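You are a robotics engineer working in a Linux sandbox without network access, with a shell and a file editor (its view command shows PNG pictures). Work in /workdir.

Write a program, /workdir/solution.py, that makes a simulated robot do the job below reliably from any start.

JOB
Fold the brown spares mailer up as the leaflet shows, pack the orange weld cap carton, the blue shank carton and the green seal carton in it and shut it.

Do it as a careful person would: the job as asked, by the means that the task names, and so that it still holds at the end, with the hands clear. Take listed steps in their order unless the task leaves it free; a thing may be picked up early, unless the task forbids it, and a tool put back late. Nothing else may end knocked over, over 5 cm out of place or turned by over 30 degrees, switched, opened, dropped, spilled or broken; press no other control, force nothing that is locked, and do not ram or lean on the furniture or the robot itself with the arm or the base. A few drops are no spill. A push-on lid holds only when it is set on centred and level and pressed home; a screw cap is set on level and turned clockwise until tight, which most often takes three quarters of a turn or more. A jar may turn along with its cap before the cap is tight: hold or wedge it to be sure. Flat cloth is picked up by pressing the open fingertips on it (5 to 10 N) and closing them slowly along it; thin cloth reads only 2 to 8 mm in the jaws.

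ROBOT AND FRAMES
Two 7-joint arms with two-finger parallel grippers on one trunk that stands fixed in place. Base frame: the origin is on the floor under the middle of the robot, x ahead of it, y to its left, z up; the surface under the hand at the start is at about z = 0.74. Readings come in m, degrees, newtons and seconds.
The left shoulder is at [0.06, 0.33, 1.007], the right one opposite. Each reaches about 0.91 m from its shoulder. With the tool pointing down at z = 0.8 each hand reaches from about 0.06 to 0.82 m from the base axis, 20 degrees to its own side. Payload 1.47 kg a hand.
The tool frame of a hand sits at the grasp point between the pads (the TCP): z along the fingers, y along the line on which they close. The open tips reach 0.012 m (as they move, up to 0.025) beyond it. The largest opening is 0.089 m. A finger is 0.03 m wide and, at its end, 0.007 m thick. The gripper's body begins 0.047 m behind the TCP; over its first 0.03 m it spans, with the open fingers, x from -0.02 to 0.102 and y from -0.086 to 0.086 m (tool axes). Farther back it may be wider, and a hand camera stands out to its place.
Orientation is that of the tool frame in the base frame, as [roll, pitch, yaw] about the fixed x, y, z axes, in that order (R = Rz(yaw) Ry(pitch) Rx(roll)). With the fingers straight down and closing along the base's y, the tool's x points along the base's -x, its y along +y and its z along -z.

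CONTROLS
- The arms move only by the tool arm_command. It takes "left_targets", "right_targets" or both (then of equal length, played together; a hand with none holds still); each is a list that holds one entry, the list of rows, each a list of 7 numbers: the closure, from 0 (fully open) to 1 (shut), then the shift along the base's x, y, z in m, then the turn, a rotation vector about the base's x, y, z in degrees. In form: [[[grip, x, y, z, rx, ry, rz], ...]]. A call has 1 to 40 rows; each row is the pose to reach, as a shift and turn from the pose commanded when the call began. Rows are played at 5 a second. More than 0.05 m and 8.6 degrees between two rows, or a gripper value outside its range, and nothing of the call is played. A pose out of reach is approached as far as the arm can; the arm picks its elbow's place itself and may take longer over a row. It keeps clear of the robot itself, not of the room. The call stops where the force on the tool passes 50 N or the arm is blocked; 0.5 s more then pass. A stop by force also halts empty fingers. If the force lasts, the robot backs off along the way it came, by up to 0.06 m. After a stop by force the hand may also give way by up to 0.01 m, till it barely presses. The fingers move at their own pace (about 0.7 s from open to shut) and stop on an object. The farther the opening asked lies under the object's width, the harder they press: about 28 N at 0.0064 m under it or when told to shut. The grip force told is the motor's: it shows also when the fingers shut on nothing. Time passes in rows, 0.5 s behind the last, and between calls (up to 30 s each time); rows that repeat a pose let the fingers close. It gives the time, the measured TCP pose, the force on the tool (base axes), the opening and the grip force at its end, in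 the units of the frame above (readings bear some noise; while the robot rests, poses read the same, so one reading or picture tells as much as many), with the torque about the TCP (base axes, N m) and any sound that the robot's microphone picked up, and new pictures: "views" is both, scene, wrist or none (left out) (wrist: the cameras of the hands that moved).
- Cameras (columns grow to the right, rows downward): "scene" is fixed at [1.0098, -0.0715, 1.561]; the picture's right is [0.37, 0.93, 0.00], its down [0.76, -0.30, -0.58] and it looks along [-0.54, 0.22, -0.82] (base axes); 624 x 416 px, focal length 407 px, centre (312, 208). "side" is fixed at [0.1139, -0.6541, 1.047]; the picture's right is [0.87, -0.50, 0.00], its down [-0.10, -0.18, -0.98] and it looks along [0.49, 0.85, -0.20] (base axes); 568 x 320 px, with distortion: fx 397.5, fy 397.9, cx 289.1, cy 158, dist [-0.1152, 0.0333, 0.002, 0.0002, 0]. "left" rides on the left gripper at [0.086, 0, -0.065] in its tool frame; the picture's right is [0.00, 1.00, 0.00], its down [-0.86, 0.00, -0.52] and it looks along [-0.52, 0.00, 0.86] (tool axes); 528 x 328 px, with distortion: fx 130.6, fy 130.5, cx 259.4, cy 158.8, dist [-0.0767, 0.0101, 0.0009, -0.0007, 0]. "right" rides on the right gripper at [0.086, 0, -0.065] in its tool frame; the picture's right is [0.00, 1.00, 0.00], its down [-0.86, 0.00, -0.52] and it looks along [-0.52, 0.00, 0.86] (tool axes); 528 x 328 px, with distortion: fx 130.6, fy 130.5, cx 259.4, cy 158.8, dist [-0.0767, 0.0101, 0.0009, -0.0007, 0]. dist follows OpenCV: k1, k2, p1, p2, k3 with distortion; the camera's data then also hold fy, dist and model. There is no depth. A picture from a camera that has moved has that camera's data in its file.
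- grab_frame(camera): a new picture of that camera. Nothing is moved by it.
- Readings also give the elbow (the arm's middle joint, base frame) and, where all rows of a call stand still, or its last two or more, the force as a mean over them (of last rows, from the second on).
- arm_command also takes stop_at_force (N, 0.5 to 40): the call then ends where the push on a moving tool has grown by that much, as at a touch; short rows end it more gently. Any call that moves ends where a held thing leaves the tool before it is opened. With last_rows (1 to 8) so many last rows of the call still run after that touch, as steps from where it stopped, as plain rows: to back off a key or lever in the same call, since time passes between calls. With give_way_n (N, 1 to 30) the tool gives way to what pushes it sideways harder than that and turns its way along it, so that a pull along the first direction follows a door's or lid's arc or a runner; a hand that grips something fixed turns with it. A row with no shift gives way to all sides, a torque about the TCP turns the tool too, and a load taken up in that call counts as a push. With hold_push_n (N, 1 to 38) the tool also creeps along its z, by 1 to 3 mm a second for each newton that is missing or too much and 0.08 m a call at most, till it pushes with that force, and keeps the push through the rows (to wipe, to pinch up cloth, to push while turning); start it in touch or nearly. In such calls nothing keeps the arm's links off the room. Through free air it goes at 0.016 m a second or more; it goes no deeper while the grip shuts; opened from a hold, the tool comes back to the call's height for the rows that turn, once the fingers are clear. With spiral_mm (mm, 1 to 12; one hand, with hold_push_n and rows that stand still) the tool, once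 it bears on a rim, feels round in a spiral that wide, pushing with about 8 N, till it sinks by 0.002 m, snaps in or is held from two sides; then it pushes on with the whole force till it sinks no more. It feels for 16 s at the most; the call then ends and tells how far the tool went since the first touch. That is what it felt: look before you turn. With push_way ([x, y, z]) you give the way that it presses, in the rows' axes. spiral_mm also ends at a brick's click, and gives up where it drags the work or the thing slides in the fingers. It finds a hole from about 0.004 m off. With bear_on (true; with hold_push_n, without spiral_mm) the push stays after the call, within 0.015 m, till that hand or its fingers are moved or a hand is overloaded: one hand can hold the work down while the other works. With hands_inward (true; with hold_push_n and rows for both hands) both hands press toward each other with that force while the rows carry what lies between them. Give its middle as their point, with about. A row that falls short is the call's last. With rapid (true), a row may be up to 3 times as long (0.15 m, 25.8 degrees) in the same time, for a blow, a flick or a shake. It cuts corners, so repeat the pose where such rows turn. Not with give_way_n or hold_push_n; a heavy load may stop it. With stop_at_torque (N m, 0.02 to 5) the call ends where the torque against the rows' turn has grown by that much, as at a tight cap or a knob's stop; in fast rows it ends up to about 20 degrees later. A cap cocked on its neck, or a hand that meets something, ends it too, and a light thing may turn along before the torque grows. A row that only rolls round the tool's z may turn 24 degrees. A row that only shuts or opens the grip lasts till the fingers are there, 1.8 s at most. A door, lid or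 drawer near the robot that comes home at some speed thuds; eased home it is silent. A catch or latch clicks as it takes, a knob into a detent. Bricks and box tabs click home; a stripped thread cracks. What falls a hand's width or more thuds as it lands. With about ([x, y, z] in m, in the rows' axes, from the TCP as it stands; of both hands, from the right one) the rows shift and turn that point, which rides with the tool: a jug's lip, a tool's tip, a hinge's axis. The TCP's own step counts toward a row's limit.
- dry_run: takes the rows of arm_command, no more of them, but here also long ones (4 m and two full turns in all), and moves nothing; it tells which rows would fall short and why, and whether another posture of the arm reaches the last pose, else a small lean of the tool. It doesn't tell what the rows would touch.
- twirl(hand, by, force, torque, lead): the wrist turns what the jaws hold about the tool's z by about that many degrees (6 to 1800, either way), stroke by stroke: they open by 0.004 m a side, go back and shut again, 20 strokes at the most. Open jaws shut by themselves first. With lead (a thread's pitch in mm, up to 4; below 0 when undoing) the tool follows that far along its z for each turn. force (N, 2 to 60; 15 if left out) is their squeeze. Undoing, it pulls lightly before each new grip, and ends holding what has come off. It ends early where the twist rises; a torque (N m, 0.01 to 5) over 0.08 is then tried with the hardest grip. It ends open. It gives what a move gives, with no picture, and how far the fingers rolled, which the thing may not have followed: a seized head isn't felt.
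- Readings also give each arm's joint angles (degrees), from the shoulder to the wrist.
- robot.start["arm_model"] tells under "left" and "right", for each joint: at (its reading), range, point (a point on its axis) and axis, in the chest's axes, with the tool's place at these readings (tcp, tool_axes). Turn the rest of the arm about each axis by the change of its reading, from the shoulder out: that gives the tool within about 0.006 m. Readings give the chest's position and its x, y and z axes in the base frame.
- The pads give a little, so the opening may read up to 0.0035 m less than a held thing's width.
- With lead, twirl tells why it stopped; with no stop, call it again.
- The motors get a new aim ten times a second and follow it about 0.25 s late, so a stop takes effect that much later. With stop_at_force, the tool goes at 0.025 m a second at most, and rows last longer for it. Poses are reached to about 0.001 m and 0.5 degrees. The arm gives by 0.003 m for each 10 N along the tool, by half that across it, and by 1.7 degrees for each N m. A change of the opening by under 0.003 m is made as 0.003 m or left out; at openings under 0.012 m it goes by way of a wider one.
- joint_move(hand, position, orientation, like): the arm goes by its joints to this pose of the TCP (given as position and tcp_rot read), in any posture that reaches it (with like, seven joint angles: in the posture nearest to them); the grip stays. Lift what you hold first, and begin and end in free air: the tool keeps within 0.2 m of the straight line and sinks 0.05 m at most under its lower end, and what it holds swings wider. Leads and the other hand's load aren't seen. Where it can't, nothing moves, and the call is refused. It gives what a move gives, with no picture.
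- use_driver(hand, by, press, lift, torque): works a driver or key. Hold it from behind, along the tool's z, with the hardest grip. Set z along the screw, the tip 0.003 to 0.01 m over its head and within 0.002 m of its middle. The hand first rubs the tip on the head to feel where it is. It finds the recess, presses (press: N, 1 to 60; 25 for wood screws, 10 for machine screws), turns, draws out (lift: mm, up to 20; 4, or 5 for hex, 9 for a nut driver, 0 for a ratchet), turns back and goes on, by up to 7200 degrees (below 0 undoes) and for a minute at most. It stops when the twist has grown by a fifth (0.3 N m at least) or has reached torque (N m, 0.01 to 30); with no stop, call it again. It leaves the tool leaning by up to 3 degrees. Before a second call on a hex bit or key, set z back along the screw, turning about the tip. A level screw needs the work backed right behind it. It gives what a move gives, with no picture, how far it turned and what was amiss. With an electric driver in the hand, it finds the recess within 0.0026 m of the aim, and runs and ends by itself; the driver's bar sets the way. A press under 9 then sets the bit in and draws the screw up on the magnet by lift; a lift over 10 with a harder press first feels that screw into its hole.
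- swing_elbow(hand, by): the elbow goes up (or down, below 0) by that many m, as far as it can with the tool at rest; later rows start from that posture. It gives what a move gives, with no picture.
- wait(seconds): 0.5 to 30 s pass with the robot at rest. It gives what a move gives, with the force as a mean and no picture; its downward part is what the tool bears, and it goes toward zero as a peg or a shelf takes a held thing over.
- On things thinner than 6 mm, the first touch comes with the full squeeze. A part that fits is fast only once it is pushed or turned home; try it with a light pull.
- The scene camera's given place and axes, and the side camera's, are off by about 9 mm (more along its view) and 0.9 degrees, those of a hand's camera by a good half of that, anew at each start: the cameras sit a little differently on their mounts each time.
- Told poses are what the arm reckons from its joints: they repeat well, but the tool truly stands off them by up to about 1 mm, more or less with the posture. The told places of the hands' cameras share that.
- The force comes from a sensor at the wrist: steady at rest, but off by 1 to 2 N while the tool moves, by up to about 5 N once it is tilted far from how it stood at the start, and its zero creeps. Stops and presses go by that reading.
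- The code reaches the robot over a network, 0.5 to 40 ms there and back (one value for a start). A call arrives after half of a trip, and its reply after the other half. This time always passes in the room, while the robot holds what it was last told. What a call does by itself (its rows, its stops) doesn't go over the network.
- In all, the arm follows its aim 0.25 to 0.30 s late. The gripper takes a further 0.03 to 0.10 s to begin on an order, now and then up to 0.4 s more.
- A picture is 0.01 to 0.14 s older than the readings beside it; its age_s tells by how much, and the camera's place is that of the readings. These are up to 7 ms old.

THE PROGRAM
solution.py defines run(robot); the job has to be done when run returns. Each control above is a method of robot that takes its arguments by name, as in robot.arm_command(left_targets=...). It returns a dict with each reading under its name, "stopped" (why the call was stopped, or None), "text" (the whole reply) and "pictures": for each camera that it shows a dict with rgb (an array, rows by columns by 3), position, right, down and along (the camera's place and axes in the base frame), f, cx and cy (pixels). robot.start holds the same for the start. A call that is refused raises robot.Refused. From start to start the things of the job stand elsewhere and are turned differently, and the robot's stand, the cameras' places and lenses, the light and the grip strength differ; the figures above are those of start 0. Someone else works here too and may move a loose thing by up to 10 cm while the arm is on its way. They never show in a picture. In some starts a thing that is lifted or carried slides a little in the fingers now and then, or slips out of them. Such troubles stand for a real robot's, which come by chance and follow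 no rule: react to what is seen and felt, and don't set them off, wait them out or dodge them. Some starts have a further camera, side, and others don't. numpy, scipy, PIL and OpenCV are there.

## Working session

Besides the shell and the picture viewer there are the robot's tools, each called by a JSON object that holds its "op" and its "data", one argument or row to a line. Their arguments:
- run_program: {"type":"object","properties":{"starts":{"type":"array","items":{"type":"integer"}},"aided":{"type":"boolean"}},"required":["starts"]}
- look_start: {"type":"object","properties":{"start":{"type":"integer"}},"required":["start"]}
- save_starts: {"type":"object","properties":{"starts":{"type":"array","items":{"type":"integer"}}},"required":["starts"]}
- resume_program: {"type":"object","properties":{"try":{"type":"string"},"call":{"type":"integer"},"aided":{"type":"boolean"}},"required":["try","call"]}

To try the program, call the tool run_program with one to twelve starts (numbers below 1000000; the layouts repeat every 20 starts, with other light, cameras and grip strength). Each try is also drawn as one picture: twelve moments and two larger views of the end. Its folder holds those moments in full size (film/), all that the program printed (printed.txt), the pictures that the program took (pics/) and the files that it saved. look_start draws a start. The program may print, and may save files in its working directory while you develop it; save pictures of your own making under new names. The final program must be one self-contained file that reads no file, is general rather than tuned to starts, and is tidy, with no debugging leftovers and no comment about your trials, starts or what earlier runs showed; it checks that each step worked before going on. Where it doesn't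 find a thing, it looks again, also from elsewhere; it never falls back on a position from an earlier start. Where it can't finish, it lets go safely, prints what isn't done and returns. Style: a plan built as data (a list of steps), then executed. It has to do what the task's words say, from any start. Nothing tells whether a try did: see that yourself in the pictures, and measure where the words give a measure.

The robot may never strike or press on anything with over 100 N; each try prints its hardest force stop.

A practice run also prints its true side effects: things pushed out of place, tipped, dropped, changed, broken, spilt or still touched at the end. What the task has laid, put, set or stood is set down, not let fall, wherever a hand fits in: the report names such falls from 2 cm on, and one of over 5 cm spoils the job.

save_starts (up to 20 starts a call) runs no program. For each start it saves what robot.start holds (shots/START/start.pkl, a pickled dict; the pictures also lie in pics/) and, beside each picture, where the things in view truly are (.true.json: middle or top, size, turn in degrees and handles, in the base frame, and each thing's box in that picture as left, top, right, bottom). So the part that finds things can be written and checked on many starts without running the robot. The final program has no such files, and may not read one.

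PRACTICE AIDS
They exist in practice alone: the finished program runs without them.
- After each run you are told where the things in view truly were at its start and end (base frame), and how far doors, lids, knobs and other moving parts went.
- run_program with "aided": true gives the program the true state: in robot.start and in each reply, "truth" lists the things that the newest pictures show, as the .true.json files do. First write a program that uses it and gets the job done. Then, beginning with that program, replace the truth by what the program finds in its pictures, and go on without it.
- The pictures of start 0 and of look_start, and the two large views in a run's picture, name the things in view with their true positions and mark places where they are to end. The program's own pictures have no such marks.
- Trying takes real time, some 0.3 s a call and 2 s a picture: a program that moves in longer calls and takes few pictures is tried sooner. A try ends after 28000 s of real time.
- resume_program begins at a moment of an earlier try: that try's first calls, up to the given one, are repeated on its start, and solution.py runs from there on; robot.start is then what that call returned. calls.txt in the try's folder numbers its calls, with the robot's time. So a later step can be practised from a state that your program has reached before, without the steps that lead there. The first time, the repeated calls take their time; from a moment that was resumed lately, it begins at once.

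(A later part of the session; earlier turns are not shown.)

```bash
cd /workdir && cat src/sight.py
```

```text
from blank import *

from scipy.optimize import least_squares

MOUNT_SPREAD = np.array([4, 4, 6, .5, .5, .5])
CARTONS = {'blue': (105, 28, 26), 'green': (48, 38, 20), 'orange': (56, 38, 26)}
LOOSE = ['front', 'back', 'lid', 'tuck'] + [(name, side) for name in ('wing', 'front ear', 'back ear') for side in (1, -1)]
CORNERS = np.array([(x, y, z) for x in (-.5, .5) for y in (-.5, .5) for z in (0, 1)])
BODY_SLOPE = .66
AROUND = cos_sin(np.arange(0, 360, 10))


class View:
    """A hand camera's picture, white-balanced on the table, with the camera's place in the table's frame."""

    def __init__(self, hand, picture, top):
        self.hand = hand
        self.place = TO_BASE.T @ picture['position'] * 1000 - [0, 0, top]
        self.axes = TO_BASE.T @ np.array([picture[k] for k in ('right', 'down', 'along')]).T
        self.focal = np.array([picture['f'], picture.get('fy', picture['f'])])
        self.centre = np.array([picture['cx'], picture['cy']])
        self.distortion = np.array(picture.get('dist', np.zeros(5)), float)
        rgb = picture['rgb'].astype(np.float32) + 3
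        upper = rgb[:len(rgb) * 2 // 3].reshape(-1, 3)
        pale = upper[(upper.min(1) > .72 * upper.max(1)) & (upper.max(1) > 90)]
        self.rgb = rgb / (np.median(pale, 0) if len(pale) else np.float32(180))
        red, green, blue = cv2.split(cv2.GaussianBlur(self.rgb, (3, 3), .6))
        level = (red + green + blue) / 3 + .15
        rosy, sunny = (red - green) / level, (green - blue) / level
        self.dark = self.rgb.max(2) < .3
        self.dark[int(self.centre[1] + BODY_SLOPE * self.focal[1]):] = True
        self.brown = (rosy + sunny > .17) & (sunny > .7 * rosy) & (sunny < 2.2 * rosy)
        self.colours = {'orange': (rosy > .07) & (rosy - 1.2 * sunny > .055) & (sunny > -.02),
                        'green': (rosy < -.07) & (sunny > -.02), 'blue': (sunny < -.17) & (rosy < 0)}
        self.evidence = np.where(self.dark, 0, np.where(self.brown, 1, -1)).astype(np.float32)
        self.card = self.rgb[..., 0] - self.rgb[..., 2]

    def patches(self, colour):
        """The pixels of each patch of this colour."""
        mask = cv2.filter2D(np.uint8(self.colours[colour]), -1, np.ones((3, 3))) * self.colours[colour] > 2
        count, labels, stats, _ = cv2.connectedComponentsWithStats(cv2.dilate(np.uint8(mask), np.ones((5, 5))))
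        return [np.argwhere((labels == i) & mask)[:, ::-1] for i in range(1, count) if 90 < stats[i, 4] < 20000]

    def ground(self, pixel, mount, z):
        """Where a pixel's ray meets the height z, and the size of a pixel there."""
        place, axes = self.frame(mount)
        flat = cv2.undistortPoints(np.array([[(pixel - self.centre) / self.focal]]), np.eye(3), self.distortion)
        ray = axes @ [*flat[0, 0], 1]
        depth = (z - place[2]) / min(ray[2], -.01)
        return (place + depth * ray)[:2], depth / self.focal[0]

    def frame(self, mount):
        return self.place + self.axes @ mount[:3], self.axes @ cv2.Rodrigues(np.radians(mount[3:]))[0]

    def project(self, points, mount):
        place, axes = self.frame(mount)
        local = (points - place) @ axes
        x, y = np.moveaxis(np.clip(local[..., :2] / np.maximum(local[..., 2:], 1), -4, 4), -1, 0)
        k1, k2, p1, p2, k3 = self.distortion
        r = x * x + y * y
        radial = 1 + r * (k1 + r * (k2 + r * k3))
        return np.stack([x * radial + 2 * p1 * x * y + p2 * (r + 2 * x * x),
                         y * radial + 2 * p2 * x * y + p1 * (r + 2 * y * y)], -1) * self.focal + self.centre


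def sample(image, pixels):
    """The image at a grid of pixel places; 0 outside it."""
    return cv2.remap(image.astype(np.float32), pixels.astype(np.float32), None, cv2.INTER_LINEAR)


def rim(outline, step):
    corners = np.array(outline, float)
    return np.vstack([np.linspace(a, b, int(np.ceil(np.hypot(*b - a) / step)), endpoint=False)
                      for a, b in zip(corners, np.roll(corners, -1, 0))])


RIMS = {name: rim(panel[3], 5) for name, panel in PANELS.items()}
RIM_ENDS = np.cumsum([len(r) for r in RIMS.values()])


def card_rims(box, angles):
    """The rims of all panels in the table's frame, and the panels' normals there."""
    places = panel_places(angles)
    yaw = cv2.Rodrigues(np.radians([0., 0., box[2]]))[0]
    points = [np.c_[r, np.full(len(r), HINGE_Z)] @ places[n][0].T + places[n][1] for n, r in RIMS.items()]
    normals = [np.tile(places[n][0][:, 2], (len(r), 1)) for n, r in RIMS.items()]
    return np.vstack(points) @ yaw.T + [box[0], box[1], 0], np.vstack(normals) @ yaw.T


def silhouette(view, faces, zoom):
    mask = np.zeros(np.multiply(view.dark.shape, zoom), np.uint8)
    for pixels in faces:
        for outline in np.split(np.int32(((pixels + .5) * zoom - .5) * 16), RIM_ENDS[:-1]):
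            cv2.fillPoly(mask, [outline], 1, shift=4)
    return mask


def outline_matches(view, mount, box, angles, reach):
    """For rim points on the card's silhouette: their index, face, outward normal and the edge seen near them."""
    points, normals = card_rims(box, angles)
    faces = [view.project(points + face * CARD / 2 * normals, mount) for face in (-1, 1)]
    mask = silhouette(view, faces, 4)
    along = np.vstack([np.roll(p, -1, 0) - np.roll(p, 1, 0) for p in np.split(faces[0], RIM_ENDS[:-1])])
    out = along[:, ::-1] * [1, -1] / (np.hypot(*along.T)[:, None] + 1e-9)
    index, out = np.tile(np.arange(len(points)), 2), np.vstack([out, -out])
    face = np.where(np.sum((faces[1] - faces[0])[index] * out, 1) > 0, 1, -1)
    pixels = np.where(face[:, None] > 0, faces[1][index], faces[0][index])
    beyond = pixels[:, None] + out[:, None] * np.array([.6, 2, 4])[:, None]
    keep = (sample(mask, (beyond + .5) * 4 - .5).max(1) < .5) & (np.abs(pixels / view.dark.shape[::-1] - .5).max(1) < .48)
    if not keep.any():
        return index[keep], face[keep], out[keep], pixels[keep], 0
    index, face, out, pixels = index[keep], face[keep], out[keep], pixels[keep]
    offsets = np.arange(-reach - 2, reach + 2.1, .5)
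    lines = pixels[:, None] + out[:, None] * offsets[:, None]
    card, evidence = sample(view.card, lines), sample(view.evidence, lines)
    drop = (card[:, :-8] - card[:, 8:]) * (evidence[:, :-8] > .5) * (evidence[:, 8:] < -.5)
    best = np.argmax(drop * (1 - .3 * np.abs(offsets[4:-4]) / reach), 1)
    step = np.take_along_axis(card, best[:, None] + np.arange(9), 1)
    share = (step - step[:, -1:]) / np.maximum(step[:, :1] - step[:, -1:], 1e-3)
    seen = pixels + out * (offsets[best] + (np.clip(share, 0, 1).sum(1) - .5) / 2)[:, None]
    good = drop[np.arange(len(best)), best] > .08
    return index[good], face[good], out[good], seen[good], int(np.sum(evidence[:, len(offsets) // 2] != 0))


class Sight:
    """What is known of the mailer (its frame and its creases' angles) and of the cameras' mounts."""

    def __init__(self):
        self.mounts = {hand: np.zeros(6) for hand in HANDS}
        self.box = np.array([0., 500, 0])
        self.angles = {}

    def overlap(self, views, box, angles):
        """How much more brown than other colours the card would cover in this state."""
        points = card_rims(box, angles)[0]
        return sum(np.sum(v.evidence * silhouette(v, [v.project(points, self.mounts[v.hand])], 1)) for v in views)

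    def search(self, views, reach, turn):
        """Tries frames round the last known one and keeps that in which the card covers the most brown."""
        points = card_rims(np.zeros(3), self.angles)[0]
        points = np.vstack([(.85 * p + .15 * p.mean(0))[::7] for p in np.split(points, RIM_ENDS[:-1])])
        for step, yaw_step in ((20, 9), (5, 3)):
            shifts = np.arange(-reach, reach + 1, step)
            spots = np.stack(np.meshgrid(shifts, shifts, 0), -1).reshape(-1, 1, 3) + [*self.box[:2], 0]
            frames = []
            for yaw in self.box[2] + np.arange(-turn, turn + 1, yaw_step):
                places = spots + np.c_[turned(points[:, :2], yaw), points[:, 2]]
                score = sum(sample(v.evidence, v.project(places, self.mounts[v.hand])).sum(1) for v in views)
                frames.append(np.array([*spots[np.argmax(score), 0, :2], wrap(yaw)]))
            self.box = max(frames, key=lambda frame: self.overlap(views, frame, self.angles))
            reach, turn = step, yaw_step

    def scan(self, views, crease, reach):
        """Tries other angles of a crease; of those that look alike, keeps the nearest to the expected one."""
        expected = self.angles.get(crease, 0)
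        angles = np.unique(np.clip(expected + np.arange(-reach, reach + 1., 4), -40, 130))
        scores = np.array([self.overlap(views, self.box, {**self.angles, crease: a}) for a in angles])
        self.angles[crease] = angles[np.argmax(scores - np.abs(angles - expected))]

    def measure(self, views, before, expected):
        """Finds the frame and the creases' angles, of which some may have changed. Returns the share that fits."""
        guesses = [{**before, **{c: before.get(c, 0) + part * (a - before.get(c, 0)) for c, a in expected.items()}}
                   for part in (1, .5, 0)]
        loose = LOOSE if guesses[0] else []
        for reach, turn in ((0, 0), (120, 36)):
            self.angles = guesses[0]
            self.search(views, reach, turn)
            for _ in range(2):
                self.angles = dict(max(guesses, key=lambda g: self.overlap(views, self.box, g) + 30 * (g is guesses[0])))
                for crease in [*expected, *loose]:
                    self.scan(views, crease, 132 if crease in expected else 32)
                share = self.fit(views, loose)
            if share > .7:
                break
        return share

    def on_table(self, view, image, spots):
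        return sample(image, view.project(np.dstack([spots, np.zeros(spots.shape[:2])]), self.mounts[view.hand]))

    def table_edge(self, views, outward, depths, across):
        """How far in the direction outward the pale table top ends."""
        spots = depths[:, None, None] * np.array(outward) + across[:, None] * np.abs(outward[::-1])
        drop = np.zeros(len(depths))
        for view in views:
            pale = self.on_table(view, np.where(view.brown, np.nan, view.rgb.min(2)), spots)
            step = pale[:-8] - pale[8:]
            drop[4:-4] += np.nansum(np.clip(step, 0, .6) * (pale[8:] > 0) * (pale[8:] < .5), 1)
        peak = np.clip(drop - .6 * drop.max(), 0, None) * (np.abs(depths - depths[np.argmax(drop)]) < 8)
        return float(peak @ depths / peak.sum()) if drop.max() > 5 else None

    def find_carton(self, views, name, bounds):
        """The carton of this colour whose outline fits best: its frame, and its length, width and height as it lies."""
        def misses(x, size, view, reaches):
            corners = np.c_[turned(CORNERS[:, :2] * size[:2], x[2]) + x[:2], CORNERS[:, 2] * size[2] + 1]
            return (view.project(corners, self.mounts[view.hand]) @ AROUND).max(0) - reaches

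        length, width, height = CARTONS[name]
        found = []
        for view in views:
            for pixels in view.patches(name):
                middle, scale = view.ground(pixels.mean(0), self.mounts[view.hand], height / 2)
                if not (np.all(middle > bounds[0]) and np.all(middle < bounds[1])
                        and .5 * width < np.ptp(pixels, axis=0).max() * scale < 2 * length):
                    continue
                reaches = (pixels @ AROUND).max(0) + .3
                for doubt, size in ((0, (length, width, height)), (.5, (length, height, width)), (.5, (width, height, length))):
                    for yaw in (0, 60, 120):
                        fit = least_squares(misses, [*middle, yaw], args=(np.array(size), view, reaches), max_nfev=20)
                        found.append((np.sqrt(np.mean(fit.fun ** 2) + .3) * scale + doubt, fit.x, np.array(size)))
        return min(found, key=lambda f: f[0]) if found else None

    def fit(self, views, creases=(), calibrate=False, reaches=(8, 5, 3, 2, 2)):
        """Fits the frame, these creases and, if asked, the mounts to the card's edges. Returns the share that fits."""
        def unpack(x):
            mounts = dict(zip(HANDS, x[-12:].reshape(2, 6))) if calibrate else self.mounts
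            return x[:3], {**self.angles, **dict(zip(creases, x[3:]))}, mounts

        def misses(x):
            box, angles, mounts = unpack(x)
            points, normals = card_rims(box, angles)
            return np.concatenate([
                np.sum(out * (v.project(points[i] + face[:, None] * CARD / 2 * normals[i], mounts[v.hand]) - seen), 1)
                for v, (i, face, out, seen, _) in zip(views, matches)])

        x = np.array([*self.box, *[self.angles.get(c, 0.) for c in creases]], float)
        prior, spread = x.copy(), np.array([100, 100, 30, *[3] * len(creases)], float)
        if calibrate:
            x = np.r_[x, self.mounts['left'], self.mounts['right']]
            prior, spread = np.r_[prior, np.zeros(12)], np.r_[spread, MOUNT_SPREAD, MOUNT_SPREAD]
        for reach in reaches:
            box, angles, mounts = unpack(x)
            matches = [outline_matches(v, mounts[v.hand], box, angles, reach) for v in views]
            miss = misses(x)
            slopes = np.array([(misses(x + step) - miss) / .1 for step in np.eye(len(x)) * .1]).T
            change = np.zeros(len(x))
            for _ in range(6):
                weighted = slopes.T / (1 + ((miss + slopes @ change) / (reach / 4)) ** 2)
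                change = -np.linalg.solve(weighted @ slopes + np.diag(spread ** -2), weighted @ miss + (x - prior) / spread ** 2)
            x = x + change
        self.box, self.angles, self.mounts = unpack(x)
        self.miss, self.matches = misses(x), matches
        return np.sum(np.abs(misses(x)) < 1) / max(60, sum(m[-1] for m in matches))
```

```bash
cd /workdir && cat src/fold.py
```

```text
from sight import *

DWELL = 30


def pushing(angle, length, lean, depth, near=7, far=-7):
    """Where the tips stand (outward, up; from the hinge) when a finger holds a panel at angle by its free edge.

    The hand leans outward by lean. The finger's two faces are near and far ahead of the hand's middle,
    and it reaches depth past the edge."""
    along, normal = cos_sin(angle), cos_sin(angle - 90)
    shank, ahead = cos_sin(90 - lean), cos_sin(180 - lean)
    tip = length * along + CARD / 2 * normal - depth * (shank if angle < 90 - lean else along)
    return tip + normal * max(0, (near - far) * normal @ ahead) - near * ahead + [0, HINGE_Z]


def girth(cam, lean, direction):
    """How far the shut finger tips stand out from their middle in a direction."""
    return np.abs(direction @ attitude(cam, lean)[:2, :2]) @ [15, 7]


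class Folder:
    """The hands' work on the card, written in the mailer's own frame."""

    def __init__(self, robot):
        self.robot, self.arms, self.sight = robot, Arms(robot), Sight()

    def go(self, speed=200, hold=0, feel=None, side=1, **paths):
        """Moves hands in the box's frame. For side -1, paths and hands are mirrored."""
        paths = {h if side > 0 else HANDS[h == 'left']:
                 [placed(mirrored(p, side), self.sight.box) for p in np.atleast_2d(path)] for h, path in paths.items()}
        return self.arms.move(paths, speed, hold, feel)

    def aim(self, hand, side=1):
        return mirrored(placed(self.arms.aim[hand if side > 0 else HANDS[hand == 'left']], inverse(self.sight.box)), side)

    def rise(self, hand, z, side=1):
        p = self.aim(hand, side)
        return shifted(p, z=max(0, z - p[2]))

    def stand_by(self, left, right, side=1):
        """Brings the hands to either side of the box, with their cameras toward these azimuths."""
        for hand in HANDS:
            if abs(self.arms.reply[hand + '_joint angles'][2]) > 60:
                p = self.arms.aim[hand]
                high = pose(-270 if hand == 'left' else 270, self.sight.box[1], 260, p[3], width=p[6])
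                self.arms.move({hand: [shifted(p, z=max(0, 110 - p[2])), shifted(high, z=-130), high]})
                self.arms.swing(hand, high)
        self.go(side=side, **{h: [self.rise(h, 110, side), pose(x, 0, 110, self.aim(h, side)[3], width=self.aim(h, side)[6]),
                                  pose(x, 0, 110, cam)] for h, x, cam in (('left', -250, left), ('right', 250, right))})
        self.arms.take_stock()

    def hold_down(self, p, side=1):
        """Presses the left hand (mirrored: the right) on the card with its tips."""
        self.go(left=shifted(p, z=25), side=side)
        inward = placed(mirrored(pose(-330, 60, 0, 0), side), inverse(self.sight.box))[:2] * [side, 1] - p[:2]
        self.go(left=[shifted(p, z=4), p, shifted(p, *3.5 * inward / np.hypot(*inward), -11)], speed=40, hold=1, side=side)

    def hold_chain(self, side):
        self.hold_down(standing(-172, 0, CARD, 180, (-20, 0), 80), side)

    def front_path(self, angles, hinge, length, x, lean, width):
        return [pose(x, hinge - out, up, 180, (0, -lean), width)
                for out, up in (pushing(a, length, lean, np.interp(a, [30, 90], [16, 11]), -width / 2, -width / 2 - 7) for a in angles)]

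    def hook_under(self, holder, hook):
        """The left hand holds the card down, the right gets a finger under the edge that overhangs the table."""
        self.stand_by(90, 180)
        self.go(left=shifted(holder, z=70), right=[pose(150, -60, 90, 180), shifted(hook, y=-20, z=50)])
        self.hold_down(holder)
        self.go(right=[shifted(hook, y=-18, z=-2), shifted(hook, z=-1)], speed=60)

    def crease_back(self):
        """Holds the back wall down and tips the base up by its overhanging front edge."""
        def tipped(*angles):
            return self.front_path(angles, BASE_Y, 2 * BASE_Y + WALL, 55, 35, 30)

        hook = tipped(0)[0]
        holder = standing(-30, 73, CARD, 90, (0, 28), OPEN)
        self.hook_under(holder, hook)
        self.go(right=tipped(*range(0, 89, 4)), speed=100)
        self.note('tipped')
        self.go(right=tipped(*range(84, 35, -6)))
        self.go(left=[shifted(holder, z=30), pose(-30, 85, 120, 90, (0, 5), OPEN)])
        self.note('holder off')
        self.go(right=tipped(*range(32, -1, -4)) + [shifted(hook, y=-18, z=-2), shifted(hook, y=-24, z=50)], speed=100)

    def stand_front(self):
        """Holds the base down, lifts the front wall by its edge and folds it over, so that it springs back upright."""
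        def raised(*angles):
            return self.front_path(angles, -BASE_Y, WALL, 55, 35, 30)

        def pushed(angle, reach, depth=0):
            out, up = pushing(angle, reach, 25, depth)
            return pose(55, -BASE_Y - out, up, 180, (0, -25))

        self.hook_under(standing(-36, 17, CARD, 90, (0, -4), OPEN), raised(0)[0])
        self.go(right=raised(*range(0, 106, 5)), speed=50)
        self.note('raised')
        back = raised(85, 70, 55, 45)
        self.go(right=back + [shifted(back[-1], y=-25, z=25)])
        over = [pushed(a, WALL, 12) for a in (40, 50, 60, 75, 90, 105, 120)] + [pushed(140, 38), pushed(160, 35)]
        self.go(right=[shifted(over[0], y=-25, z=15), shifted(over[0], y=-12)], hold=2)
        self.go(right=over + [pushed(166, 35)], speed=60, hold=DWELL)
        self.note('pressed')
        self.go(right=over[:2:-1] + [shifted(over[3], y=-15, z=30), pose(130, -90, 130, 180)], speed=120)
        self.go(left=self.rise('left', 130))

    def stand_back(self):
        """Holds a side panel down and folds the lid and back wall over, so that they spring back upright."""
        def pushed(angle, reach):
            out, up = reach * cos_sin(angle) + CARD / 2 * cos_sin(angle - 90)
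            far = np.interp(reach, [60, 176], [0, 1])
            return pose(80 * far - 40, BASE_Y + out + 7, HINGE_Z + up - (24 if angle <= 90 else 0), 0,
                        (15 * far, 10 - 10 * far))

        self.stand_by(180, 0)
        self.hold_chain(1)
        up = [pushed(a, 200) for a in range(30, 91, 10)]
        over = [pushed(a, 176) for a in (100, 110, 122)] + [pushed(126, 110), pushed(124, 46), pushed(145, 42)]
        self.go(right=[shifted(up[0], x=120, y=12, z=60), shifted(up[0], y=12, z=60), shifted(up[0], y=12)])
        self.go(right=up + over, speed=150)
        self.go(right=pushed(168, 38), speed=40, hold=DWELL)
        self.note('pressed')
        self.go(right=over[::-1] + up[:-4:-1] + [shifted(up[-3], y=10, z=45), shifted(up[-3], x=170, y=10, z=45)])
        self.go(left=self.rise('left', 70), right=pose(210, 0, 70, 0))

    def square_up(self):
        """Pushes the box away from the edge by its side panels, which also sets it straight."""
        def both(x, y, z):
            return dict(left=standing(-x, y, z, 180, (12, 0)), right=standing(x, y, z, 0, (-12, 0)))

        self.stand_by(180, 0)
        self.go(**both(180, -74, 40))
        self.go(**both(180, -74, 0), speed=80)
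        self.sight.box = np.array([self.sight.box[0], max(self.sight.box[1] + 14, 400), 0])
        self.go(**both(180, -57.5, 0), speed=60)
        self.go(**both(184, -64, 70))

    def fold_ears(self, side):
        """Holds the far side panel down and folds the two ears over, keeping clear of the lid's wing."""
        def pushed(end, angle, cam, lean):
            along, normal = cos_sin(angle) * [1, -end], cos_sin(angle - 90) * [1, -end]
            spot = np.interp(angle, [0, 90], [41, 34]) * along + (girth(cam, lean, normal) + CARD / 2) * normal
            return pose(*spot + [EAR_X, end * (BASE_Y + 3)], 24, cam, lean)

        angles = range(0, 145, 12)
        back = [pushed(1, a, 8, (34, np.interp(a, [0, 110], [0, -28]))) for a in angles]
        front = [pushed(-1, a, 25, (4, -4)) for a in angles]
        self.stand_by(180, 8, side)
        self.hold_chain(side)
        for path, y in ((back, 34), (front, -38)):
            self.go(right=[shifted(path[0], x=70, y=y, z=55), shifted(path[0], x=60, y=y, z=10)], side=side)
            self.go(right=[shifted(path[0], y=y)] + path, speed=70, hold=DWELL, side=side)
            self.note('pressed')
            self.go(right=path[:3:-1] + [shifted(path[4], x=50, z=20), shifted(path[4], x=70, z=60)], speed=120, side=side)
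        self.go(left=self.rise('left', 90, side), side=side)

    def roll_side(self, side):
        """Grips the far side, lifts the box to get a finger under the side panel, and rolls that over the ears."""
        def pushed(hinge, length, angle, lean, cam):
            half = girth(cam, (0, 0), [1, 0])
            out, up = np.add(hinge, pushing(angle, length, lean, 14, half, -half))
            return pose(out, -8, up, cam, (lean, 0))

        def astride(x, z, width):
            return pose(x, -8, z, 270, (0, -5), width)

        grip = pose(-EAR_X, 0, 18, -90, (0, -8))
        start = pushed((BASE_X, 0), 106.7, 18, 38, 200)
        self.stand_by(-90, 200, side)
        self.go(left=shifted(grip, z=60, width=34), right=shifted(start, x=35, z=70), side=side)
        self.go(left=shifted(grip, width=34), right=shifted(start, x=35), speed=50, side=side)
        self.go(left=grip, hold=3, side=side)
        self.go(left=shifted(grip, z=-10), speed=20, hold=2, side=side)
        self.go(left=shifted(grip, z=10) + [0, 0, 0, 0, -6, 0, 0], speed=50, side=side)
        self.go(right=start, speed=80, side=side)
        self.go(left=shifted(grip, z=-7), speed=50, side=side)
        self.go(right=[pushed((BASE_X, 0), 106.7, a, np.interp(a, [40, 85], [38, 5]), np.interp(a, [55, 95], [200, 270]))
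                       for a in range(20, 96, 5)], speed=90, side=side)
        self.go(right=shifted(self.aim('right', side), x=20, width=40), speed=25, hold=1, side=side)
        self.go(right=[shifted(pushed((BASE_X - 3, 53), 50, a, 0, 270), x=20, width=40) for a in range(105, 166, 15)],
                speed=70, side=side)
        self.go(right=[astride(78, 45, 36), astride(78, 22, 36)], speed=40, hold=10, side=side)
        for _ in range(4):
            self.go(right=astride(83, 13, 26), speed=20, side=side)
            self.go(right=[astride(89, 19, 14), astride(89.3, 19.6, 0), astride(90, 24, 0)], speed=5, hold=2, side=side)
            self.note('shut')
            if self.arms.width(HANDS[side > 0]) < 11.5:
                break
        else:
            raise Trouble('the inner wall does not come upright')
        self.go(right=astride(90, 22, 36), hold=3, side=side)
        self.go(right=[astride(90, 66, 36), astride(89, 66, 0)], speed=80, hold=2, side=side)
        clicks = self.arms.clicks
        for z in (42, 38, 35):
            if self.arms.clicks < clicks + 2:
                self.go(right=astride(89, z, 0), speed=20, hold=3, side=side)
                self.note('top')
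        self.go(right=astride(89, 70, 0), left=shifted(grip, z=-5), side=side)
        self.go(left=shifted(grip, z=-5, width=34), hold=2, side=side)
        self.go(left=self.rise('left', 80, side), side=side)

    def fold_tuck(self, most=150):
        """Grips the lid by its left wing and folds the tuck flap over."""
        def pushed(angle):
            lean = np.interp(angle, [60, 150], [0, -28])
            out, up = pushing(90 + angle, 44, lean, 12)
            return pose(15, BASE_Y + out, TUCK_Y - BASE_Y + up, 180, (0, lean))

        grip = pose(-72, BASE_Y, 97, 180, (-50, 0))
        outside = shifted(grip, x=-70, z=58, width=44)
        path = [pushed(a) for a in np.linspace(0, most, 12)]
        self.stand_by(180, 180)
        self.go(left=outside, right=[pose(250, 0, 240, 180), shifted(path[0], y=25, z=50)])
        self.go(left=shifted(grip, width=44), right=shifted(path[0], y=25), speed=60)
        self.go(left=grip, hold=3)
        self.note('pinched')
        self.go(right=path, speed=60, hold=DWELL)
        self.note('pressed')
        self.go(right=path[:5:-1] + [shifted(path[6], y=-10, z=60)], speed=100)
        self.go(left=shifted(grip, width=44), hold=2)
        self.go(left=outside, right=pose(250, 0, 220, 180), speed=120)

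    def fold_wing(self, side, most=163):
        """Grips the front wall and folds a wing over, low down and under the tuck flap."""
        def pushed(angle):
            along, normal = cos_sin(-angle), cos_sin(90 - angle)
            cam, lean = -15, (np.interp(angle, [0, 100], [28, 45]), np.interp(angle, [20, 130], [12, -20]))
            spot = 28 * along + (girth(cam, lean, normal) + CARD / 2) * normal
            return pose(*spot + [WING_X, BASE_Y], 87, cam, lean)

        grip = pose(-50, -BASE_Y, 30, 180, (-18, -8))
        path = [pushed(a) for a in np.linspace(0, most, 12)]
        self.stand_by(180, -15, side)
        self.go(left=shifted(grip, x=-10, y=-5, z=40, width=26), right=[shifted(path[0], x=90, y=20), shifted(path[0], x=45, y=20)], side=side)
        self.go(left=shifted(grip, width=26), right=shifted(path[0], y=20), speed=50, side=side)
        self.go(left=grip, hold=3, side=side)
        self.go(right=path[:5], speed=60, side=side)
        self.note('half')
        self.go(right=path[5:], speed=60, hold=DWELL, side=side)
        self.note('pressed')
        self.go(right=path[:4:-1] + [shifted(path[5], x=70)], speed=100, side=side)
        self.go(left=shifted(grip, width=26), hold=2, side=side)
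        self.go(left=shifted(grip, x=-10, y=-5, z=40, width=26), side=side)

    def shut(self):
        """One hand presses the box down. Of the other, one finger lowers the lid and one steers the tuck flap in."""
        def outside(lid, reach, tuck=0, beyond=0):
            return ([BASE_Y, LID_Y - BASE_Y + HINGE_Z] + reach * cos_sin(90 + lid)
                    + beyond * cos_sin(90 + lid + tuck) + CARD / 2 * cos_sin(lid + tuck))

        def lowering(lid, lean, width, reach=63):
            return pose(15, *outside(lid, reach) - width / 2 * cos_sin(lean), 180, (0, -lean), width)

        def steering(lid, tuck):
            span = outside(lid, 63) - outside(lid, TUCK_Y - LID_Y, tuck, 27)
            return lowering(lid, np.degrees(np.arctan2(span[1], span[0])), np.hypot(*span))

        holder = pose(100.5, 0, 50, 0, (30, 0), 72)
        swing = [lowering(a, np.interp(a, [0, 60], [-18, -4]), 84, np.interp(a, [0, 60], [82, 63])) for a in range(0, 61, 6)]
        self.stand_by(180, 0)
        self.go(left=[pose(-250, 0, 200, 180), shifted(swing[0], y=14, z=70)], right=[shifted(holder, x=50, z=40), shifted(holder, x=4, z=15)])
        self.go(left=shifted(swing[0], y=14), right=shifted(holder, z=3), speed=60)
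        self.go(right=shifted(holder, x=-2, z=-9), speed=20, hold=1)
        self.note('held', ('left', 'right'))
        self.go(left=swing, speed=60)
        self.note('lid', ('left',))
        self.go(left=[steering(60, a) for a in range(60, 113, 4)], speed=20, hold=3)
        self.note('vee', ('left',))
        self.go(left=[steering(a, 112) for a in (64, 68, 71)], speed=20, hold=1)
        self.note('in', ('left',))
        lean, width = -self.aim('left')[5], self.aim('left')[6]
        self.go(left=[lowering(71 + i * .7, lean - i, width + 3.5 * i) for i in range(1, 12)], speed=20)
        self.note('free', ('left',))
        self.go(left=[lowering(a, 3, width + 38.5) for a in (82, 86, 90, 93)], speed=20, hold=5)
        self.note('down', ('left',))
        self.go(left=self.rise('left', 120), speed=60)
        self.go(right=[shifted(holder, z=5), shifted(holder, x=50, z=60)], speed=60)
```

```bash
cd /workdir && cat src/job.py
```

```text
from collections import namedtuple
from contextlib import suppress

from fold import *

OVERHANG = 20.
WORK_X = -20.
MIDDLE = np.array([0, 44])
SLOTS = {'blue': (0, -15), 'green': (35, 25), 'orange': (-33, 25)}


def middle(frame):
    """The point about which the flat blank turns in the least room."""
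    return frame[:2] + turned(MIDDLE, frame[2])


def footprint(frame, size):
    return turned(rim(CORNERS[[0, 2, 6, 4], :2] * size[:2], 12), frame[2]) + frame[:2]


def gap(points, others):
    return np.linalg.norm(points[:, None] - others, axis=2).min(initial=1000)


def cage(corner, frame, play, z):
    """The two hands' poses in opposite inner corners of the flat blank."""
    c, s = np.abs(cos_sin(frame[2]))
    spot = turned(corner * np.array([140.5 + play + 15 * c + 7 * s, 52 + play + 15 * s + 7 * c]), frame[2])
    return pose(*(frame[:2] - spot), z, 180), pose(*(frame[:2] + spot), z, 0)


class Job(Folder):
    """Finds the things, brings the blank to the table's edge and carries the cartons."""

    def __init__(self, robot):
        super().__init__(robot)
        self.cartons = {}
        self.parking = np.zeros((0, 2))
        self.carrier = None
        self.edge = self.right_end = None

    def views(self, hands=HANDS):
        return [View(h, self.robot.grab_frame(camera=h)['pictures'][h], self.arms.top) for h in hands]

    def either_side(self, x, y, z, out, cam=0, lean=0):
        """Brings the open hands to either side of a point and takes their pictures."""
        paths = {}
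        for hand, side in zip(HANDS, (-1, 1)):
            p, q = self.arms.aim[hand], shifted(mirrored(pose(out, y, z, cam, (lean, 0), OPEN), side), x=x)
            high = max(p[2], z)
            paths[hand] = [shifted(p, z=high - p[2]), shifted(q, z=high - z), q]
        self.arms.move(paths)
        self.arms.take_stock()
        return self.views()

    def overview(self):
        return self.either_side(0, 480, 260, 270, 90) + self.either_side(0, 400, 260, 270)

    def over_blank(self, cam=0):
        x, y = middle(self.sight.box)
        return self.either_side(x, np.clip(y, 330, self.edge + 250), 120, 160, cam, 10 * (cam == 0))

    def survey(self):
        """Finds the blank from high up, and the height of the table by touch."""
        for hand, side in sorted(zip(HANDS, (-1, 1)), key=lambda pair: -pair[1] * self.arms.aim[pair[0]][0]):
            self.arms.swing(hand, mirrored(pose(270, 400, 260, 0), side))
        views = self.overview()
        self.sight.search(views, 300, 180)
        if self.sight.fit(views, calibrate=True) < .6:
            raise Trouble('the blank is not to be seen')
        self.find_table(views)
        panels = [p.mean(0) for p in np.split(card_rims(self.sight.box, {})[0], RIM_ENDS[:-1]) if len(p) > 55]
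        touch = pose(*min(panels, key=lambda p: np.hypot(p[0], p[1] - 350))[:2], 0, 0)
        self.arms.move({'right': [shifted(touch, z=140), shifted(touch, z=45)]})
        view, = self.views(['right'])
        on_card = self.sight.on_table(view, view.brown, np.array([[touch[:2]]])).item() > .5
        felt = self.arms.move({'right': [shifted(touch, z=-30)]}, speed=15, feel=4)
        top = self.arms.top + self.arms.aim['right'][2] - CARD * on_card
        if not felt or abs(top - TABLE_TOP) > 15:
            raise Trouble('the table is not felt where it should be')
        self.arms.top = top
        self.arms.aim = {h: self.arms.measured(h) for h in HANDS}

    def find_table(self, views):
        front = self.sight.table_edge(views, (0, -1), np.arange(-480., -150), np.arange(-400., 300, 5))
        if front is None:
            raise Trouble("the table's edge is not to be seen")
        self.edge = -front
        self.right_end = self.sight.table_edge(views, (1, 0), np.arange(250., 700), self.edge + np.arange(10., 350, 5)) or 500

    def calibrate(self):
        """Finds how the cameras sit on the hands from views of the blank, and then the table's edge and the cartons."""
        high = self.overview()
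        self.sight.search(high, 120, 36)
        low = self.over_blank(90) + self.over_blank()
        if self.sight.fit(high + low, calibrate=True, reaches=(8, 8, 5, 3, 2, 2)) < .8:
            return False
        self.find_table(high + low)
        return all(self.spot(high + low, name) for name in CARTONS)

    def spot(self, views, name, near=None):
        """Looks for a carton in these views, on the whole table or near a point."""
        bounds = ([-620, self.edge - 10], [self.right_end + 10, self.edge + 480]) if near is None else (near - 125, near + 125)
        found = self.sight.find_carton(views, name, bounds)
        if found is None or found[0] > 9:
            return False
        frame, size = found[1:]
        before = self.cartons.get(name, [frame])[0][2]
        self.cartons[name] = np.array([*frame[:2], before + wrap(frame[2] - before, 180)]), size
        return True

    def look(self, expected=None):
        """Finds the mailer again from close by and measures its creases, of which some are expected at new angles."""
        before, expected = self.sight.angles, expected or {}
        for attempt in range(4):
            box, self.sight.angles = self.sight.box, {**before, **expected}
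            if attempt == 2:
                self.sight.search(self.overview(), 200, 45 if self.sight.angles else 180)
            views = self.beside_box() if self.sight.angles else self.over_blank()
            share = self.sight.measure(views, before, expected)
            self.looked(views, share)
            if share > .7 and np.hypot(*(self.sight.box - box)[:2]) < 20:
                return views
        raise Trouble('the mailer is not to be seen')

    def beside_box(self):
        if max(abs(self.aim(h)[0]) < 150 or abs(self.aim(h)[3] - cam) > 40 for h, cam in zip(HANDS, (180, 0))):
            self.stand_by(180, 0)
        x, y, _ = self.sight.box
        tall = self.sight.angles.get('tuck', 0) > 40 > self.sight.angles.get('lid', 0)
        return self.either_side(x, max(y, 300), 230 if tall else 110, 170, 0, 10)

    def room(self, points):
        """How far these points lie outside of where the blank will pass and the hands will work."""
        outline = card_rims(self.sight.box, {})[0][::3, :2]
        way = np.linspace(0, self.turning_point() - middle(self.sight.box), 8)
        return min(gap(points, np.vstack(outline + way[:, None])) - 35, np.abs(points[:, 0] - WORK_X).min() - 270)

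    def turning_point(self):
        return np.array([WORK_X, max(self.edge + 150, 360)])

    def others(self, name):
        return np.vstack([footprint(*carton) for other, carton in self.cartons.items() if other != name])

    def misplaced(self, name):
        """Whether a carton is in the way, or is not easy to take where it lies."""
        frame, size = self.cartons[name]
        points = footprint(frame, size)
        return gap(frame[None, :2], self.parking) > 12 and (
            self.room(points) < 0 or gap(points, self.others(name)) < 35 or frame[1] > self.edge + 300
            or np.hypot(abs(frame[0]) - SHOULDER[0], frame[1] - SHOULDER[1]) > 570)

    def hand_for(self, name):
        return HANDS[int(self.cartons[name][0][0] > self.sight.box[0])]

    def grip(self, name, turn, lean=0):
        """The pose that holds a carton, with the camera turned so far from its long side."""
        frame, size = self.cartons[name]
        span = size[0] if turn % 180 else size[1]
        return placed(pose(0, 0, max(size[2] - 13, 10), turn, lean * cos_sin(turn), span), frame)

    def take(self, name, hand, turn, lean=0):
        """Looks at a carton from just above, grips it lightly and lifts it. Returns the pose that held it."""
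        for _ in range(4):
            grip, now = self.grip(name, turn, lean), self.arms.aim[hand]
            self.arms.move({hand: [shifted(now, z=max(0, 110 - now[2])), np.r_[grip[:2], 120, now[3:6], OPEN],
                                   shifted(grip, z=65, width=OPEN)]})
            if not self.spot(self.views([hand]), name, grip[:2]):
                self.spot(self.overview(), name)
                raise Trouble(f'the {name} carton is not where it was')
            self.spotted(name)
            if np.abs(self.grip(name, turn, lean) - grip).max() < 7:
                break
        grip = self.grip(name, turn, lean)
        wide, tight = grip[6] + 16, grip[6] - 3
        self.arms.move({hand: [shifted(grip, z=24, width=wide)]}, speed=80)
        if self.arms.move({hand: [shifted(grip, width=wide)]}, feel=5):
            raise Trouble(f'a finger met something at the {name} carton')
        self.arms.move({hand: [shifted(grip, width=tight)]}, hold=3)
        self.note('gripped', (hand,))
        self.carrier = hand
        self.carry(name, hand, [shifted(grip, z=36, width=tight)])
        return shifted(grip, width=tight)

    def carry(self, name, hand, path):
        self.arms.move({hand: path}, speed=120)
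        if self.arms.reply[hand + '_grip_force'] < 2:
            self.carrier = None
            raise Trouble(f'the {name} carton is not in the hand')

    def put(self, name, hand, place):
        """Lowers the carton till it touches, lets go, and looks at it."""
        self.carry(name, hand, [shifted(place, z=14)])
        self.arms.move({hand: [shifted(place, z=-1.5)]}, speed=15, feel=3)
        self.note('put', (hand,))
        self.carrier = None
        free = shifted(self.arms.aim[hand], z=1.5, width=place[6] + 12)
        self.arms.move({hand: [shifted(free, width=place[6]), free]}, hold=2)
        self.arms.move({hand: [shifted(free, z=70)]}, speed=80)
        self.arms.take_stock()
        self.spot(self.views([hand]), name, place[:2])
        self.spotted(name)

    def park(self, name):
        """Sets a carton down on the nearest free spot at the side of the table."""
        def awkward(turn):
            grip = self.grip(name, turn)
            fingers = grip[:2] + turned([(x, y * (grip[6] / 2 + 14)) for x in (-15, 15) for y in (-1, 1)], grip[3])
            return (abs(bearing_and_roll(hand, grip)[1]) + 500 * (gap(fingers, self.others(name)) < 14)
                    + 3 * max(0, grip[1] + 112 * cos_sin(grip[3])[1] - self.edge - 390))

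        def crowded(spot):
            points = footprint(spot, size)
            return max(0, 12 - self.room(points), 55 - gap(points, self.others(name)))

        hand = self.hand_for(name)
        frame, size = self.cartons[name]
        spots = [np.array([x, y, 90]) for y in np.arange(self.edge + 70, min(self.edge + 290, 590), 25)
                 for x in (range(-460, -300, 20) if hand == 'left' else range(260, int(self.right_end) - 30, 10))]
        spot = min(spots, key=lambda s: 100 * crowded(s) + np.hypot(*(s - frame)[:2]))
        if crowded(spot) > 35:
            raise Trouble(f'there is no room for the {name} carton')
        self.either_side(0, 400, 130, 300)
        turn = min(range(-360, 450, 180 if size[0] > 70 else 90), key=awkward)
        grip = self.take(name, hand, turn)
        place = np.r_[spot[:2], grip[2], 90 + wrap(turn, 180), grip[4:]]
        self.carry(name, hand, [shifted(place, z=36)])
        self.put(name, hand, place)
        self.parking = np.vstack([self.parking, spot[:2]])

    def slide(self, corner, frames):
        """Cages the flat blank between a finger in one of its corners and one in the opposite, and slides it."""
        def go(stations, speed, feel=None):
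            return self.arms.move(dict(zip(HANDS, zip(*[cage(corner, *s) for s in stations]))), speed, feel=feel)

        first, last = frames[0], frames[-1]
        go([(first, 12, 100), (first, 12, 32)], 200)
        if go([(first, 12, 5)], 25, feel=5):
            raise Trouble('a finger met something beside the blank')
        go([(first, 10, -2.2), (first, 1.2, -2.2)], 20)
        go([(frame, 1.2, -2.2) for frame in frames], 50)
        go([(last, 6, 1), (last, 8, 70)], 100)
        self.sight.box = last

    def stroke(self, diagonal, goal):
        """The way toward the goal with the fingers on one diagonal of the blank: its drawbacks, corner and frames."""
        def on_table(frame):
            return max(0, self.edge + 18 - min(p[1] for p in cage(corner, frame, 1.2, 0)))

        box = self.sight.box
        line = wrap(box[2] + 21 * diagonal, 180)
        end = np.clip(0, box[2] - line - 75, box[2] - line + 75)
        corner = np.array([1, diagonal]) * np.sign(cos_sin(box[2] + 21 * diagonal)[0])
        centre = self.turning_point() if abs(box[2]) > 15 else middle(goal)
        frames = [np.array([*(centre - turned(MIDDLE, a)), a]) for a in np.linspace(box[2], end, int(abs(box[2] - end) / 5) + 2)]
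        frames = [box] + [f + [0, on_table(f), 0] for f in frames] + [goal] * int(end == 0)
        return (on_table(box) > 0 or abs(line) > 85, abs(end), -diagonal * box[2]), corner, frames

    def place_blank(self):
        """Moves cartons aside, then turns and slides the blank till its front wall overhangs the table's edge."""
        goal = np.array([WORK_X, self.edge + BASE_Y + WALL - OVERHANG, 0])
        for _ in range(9):
            views = self.look()
            if np.all(np.abs(self.sight.box - goal) < [15, 2.5, 2]):
                return True
            for name, (frame, _) in self.cartons.items():
                if self.misplaced(name):
                    self.spot(views, name, frame[:2])
            in_the_way = [name for name in CARTONS if self.misplaced(name)]
            if in_the_way:
                self.park(in_the_way[0])
            else:
                self.slide(*min((self.stroke(diagonal, goal) for diagonal in (1, -1)), key=lambda s: s[0])[1:])
        return False

    def pack(self, name):
        """Lays a carton in its place in the box, with the hand leaning away from the lid."""
        hand = self.hand_for(name)
        side = 1 if hand == 'right' else -1
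        frame, size = self.cartons[name]
        across = size[0] > 70
        turn = wrap(frame[2] - 90 * across, 180) + 90 - frame[2]
        self.stand_by(180, 0)
        grip = self.take(name, hand, round(turn), 0 if across else 20)
        cam, lean = (0, (0, -9)) if across else (270, (0, -20))
        slot = pose(side * SLOTS[name][0], SLOTS[name][1], CARD + grip[2] + 2 * across, cam, lean, grip[6])
        outside = pose(220, -40, grip[2] + 40, cam * 2 / 3, (-20 * (not across), 0), grip[6])
        over = [np.r_[160, -40, slot[2] + 62, slot[3:]], np.r_[slot[0], -15, slot[2] + 62, slot[3:]], shifted(slot, z=62)]
        outside, slot, *over = [placed(mirrored(p, side), self.sight.box) for p in (outside, slot, *over)]
        self.carry(name, hand, [np.r_[grip[:2], outside[2:]], outside] + over)
        self.put(name, hand, slot)
        self.go(**{hand: [shifted(self.aim(hand), y=-30, z=20), shifted(self.aim(hand), x=side * 150, y=-40, z=20)]})
        return self.packed(name)

    def packed(self, name):
        frame, size = self.cartons[name]
        points = turned(footprint(frame, size) - self.sight.box[:2], -self.sight.box[2])
        return size[2] < 45 and np.all(np.abs(points - [0, 4]) < [76, 45])

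    def let_go(self):
        """Sets down what is carried, opens the fingers a little and draws the hands back along their length."""
        self.arms.aim = {h: self.arms.measured(h, width=p[6] if h == self.carrier else None) for h, p in self.arms.aim.items()}
        with suppress(Trouble, self.robot.Refused):
            if self.carrier:
                p = self.arms.aim[self.carrier]
                self.arms.move({self.carrier: [shifted(p, z=5 - p[2])]}, feel=3)
            self.arms.move({h: [shifted(p, width=min(OPEN, p[6] + 12 * (p[6] > 2)))] for h, p in self.arms.aim.items()}, hold=2)
        self.carrier = None
        with suppress(Trouble, self.robot.Refused):
            self.arms.move({h: [shifted(p, *attitude(p[3], p[4:6])[:, 2] * -70 * (p[2] < 200))]
                            for h, p in self.arms.aim.items()}, speed=60)

    def carry_out(self, step):
        """Does a step and checks it, again if need be. Tells whether it worked."""
        for _ in range(3):
            worked = False
            try:
                worked = step.action(self, *step.args) is not False
            except (Trouble, self.robot.Refused) as trouble:
                print(f'{step.what}: {trouble}')
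                self.let_go()
            if step.creases is not None:
                self.look({crease: aim for crease, (aim, _, _) in step.creases.items()})
                worked &= all(low <= self.sight.angles[c] <= high for c, (_, low, high) in step.creases.items())
            if worked:
                return True
        return False


Step = namedtuple('Step', 'what action args creases', defaults=((), None))
SIDES = {'right': 1, 'left': -1}

PLAN = [
    Step('find the blank and the table', Job.survey),
    Step('calibrate the cameras and find the cartons', Job.calibrate),
    Step("bring the blank to the table's edge", Job.place_blank),
    Step('crease the back wall', Job.crease_back, (), {'back': (48, 25, 110)}),
    Step('stand the front wall up', Job.stand_front, (), {'front': (85, 70, 105)}),
    Step('stand the back wall up', Job.stand_back, (), {'back': (85, 70, 105)}),
    Step('push the box away from the edge', Job.square_up, (), {}),
    *[Step(f'fold the {word} ears in', Job.fold_ears, (side,),
           {('front ear', side): (85, 60, 130), ('back ear', side): (85, 60, 130)}) for word, side in SIDES.items()],
    *[Step(f'roll the {word} side wall over its ears', Job.roll_side, (side,),
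           {('outer', side): (90, 80, 100), ('top', side): (92, 0, 180), ('inner', side): (87, 0, 180)}) for word, side in reversed(SIDES.items())],
    *[Step(f'pack the {name} carton', Job.pack, (name,), {}) for name in CARTONS],
    Step('fold the tuck flap', Job.fold_tuck, (), {'tuck': (80, 70, 100)}),
    *[Step(f'fold the {word} wing', Job.fold_wing, (side,), {('wing', side): (90, 84, 104)}) for word, side in SIDES.items()],
    Step('shut the lid', Job.shut, (), {'lid': (90, 85, 130)}),
]
```

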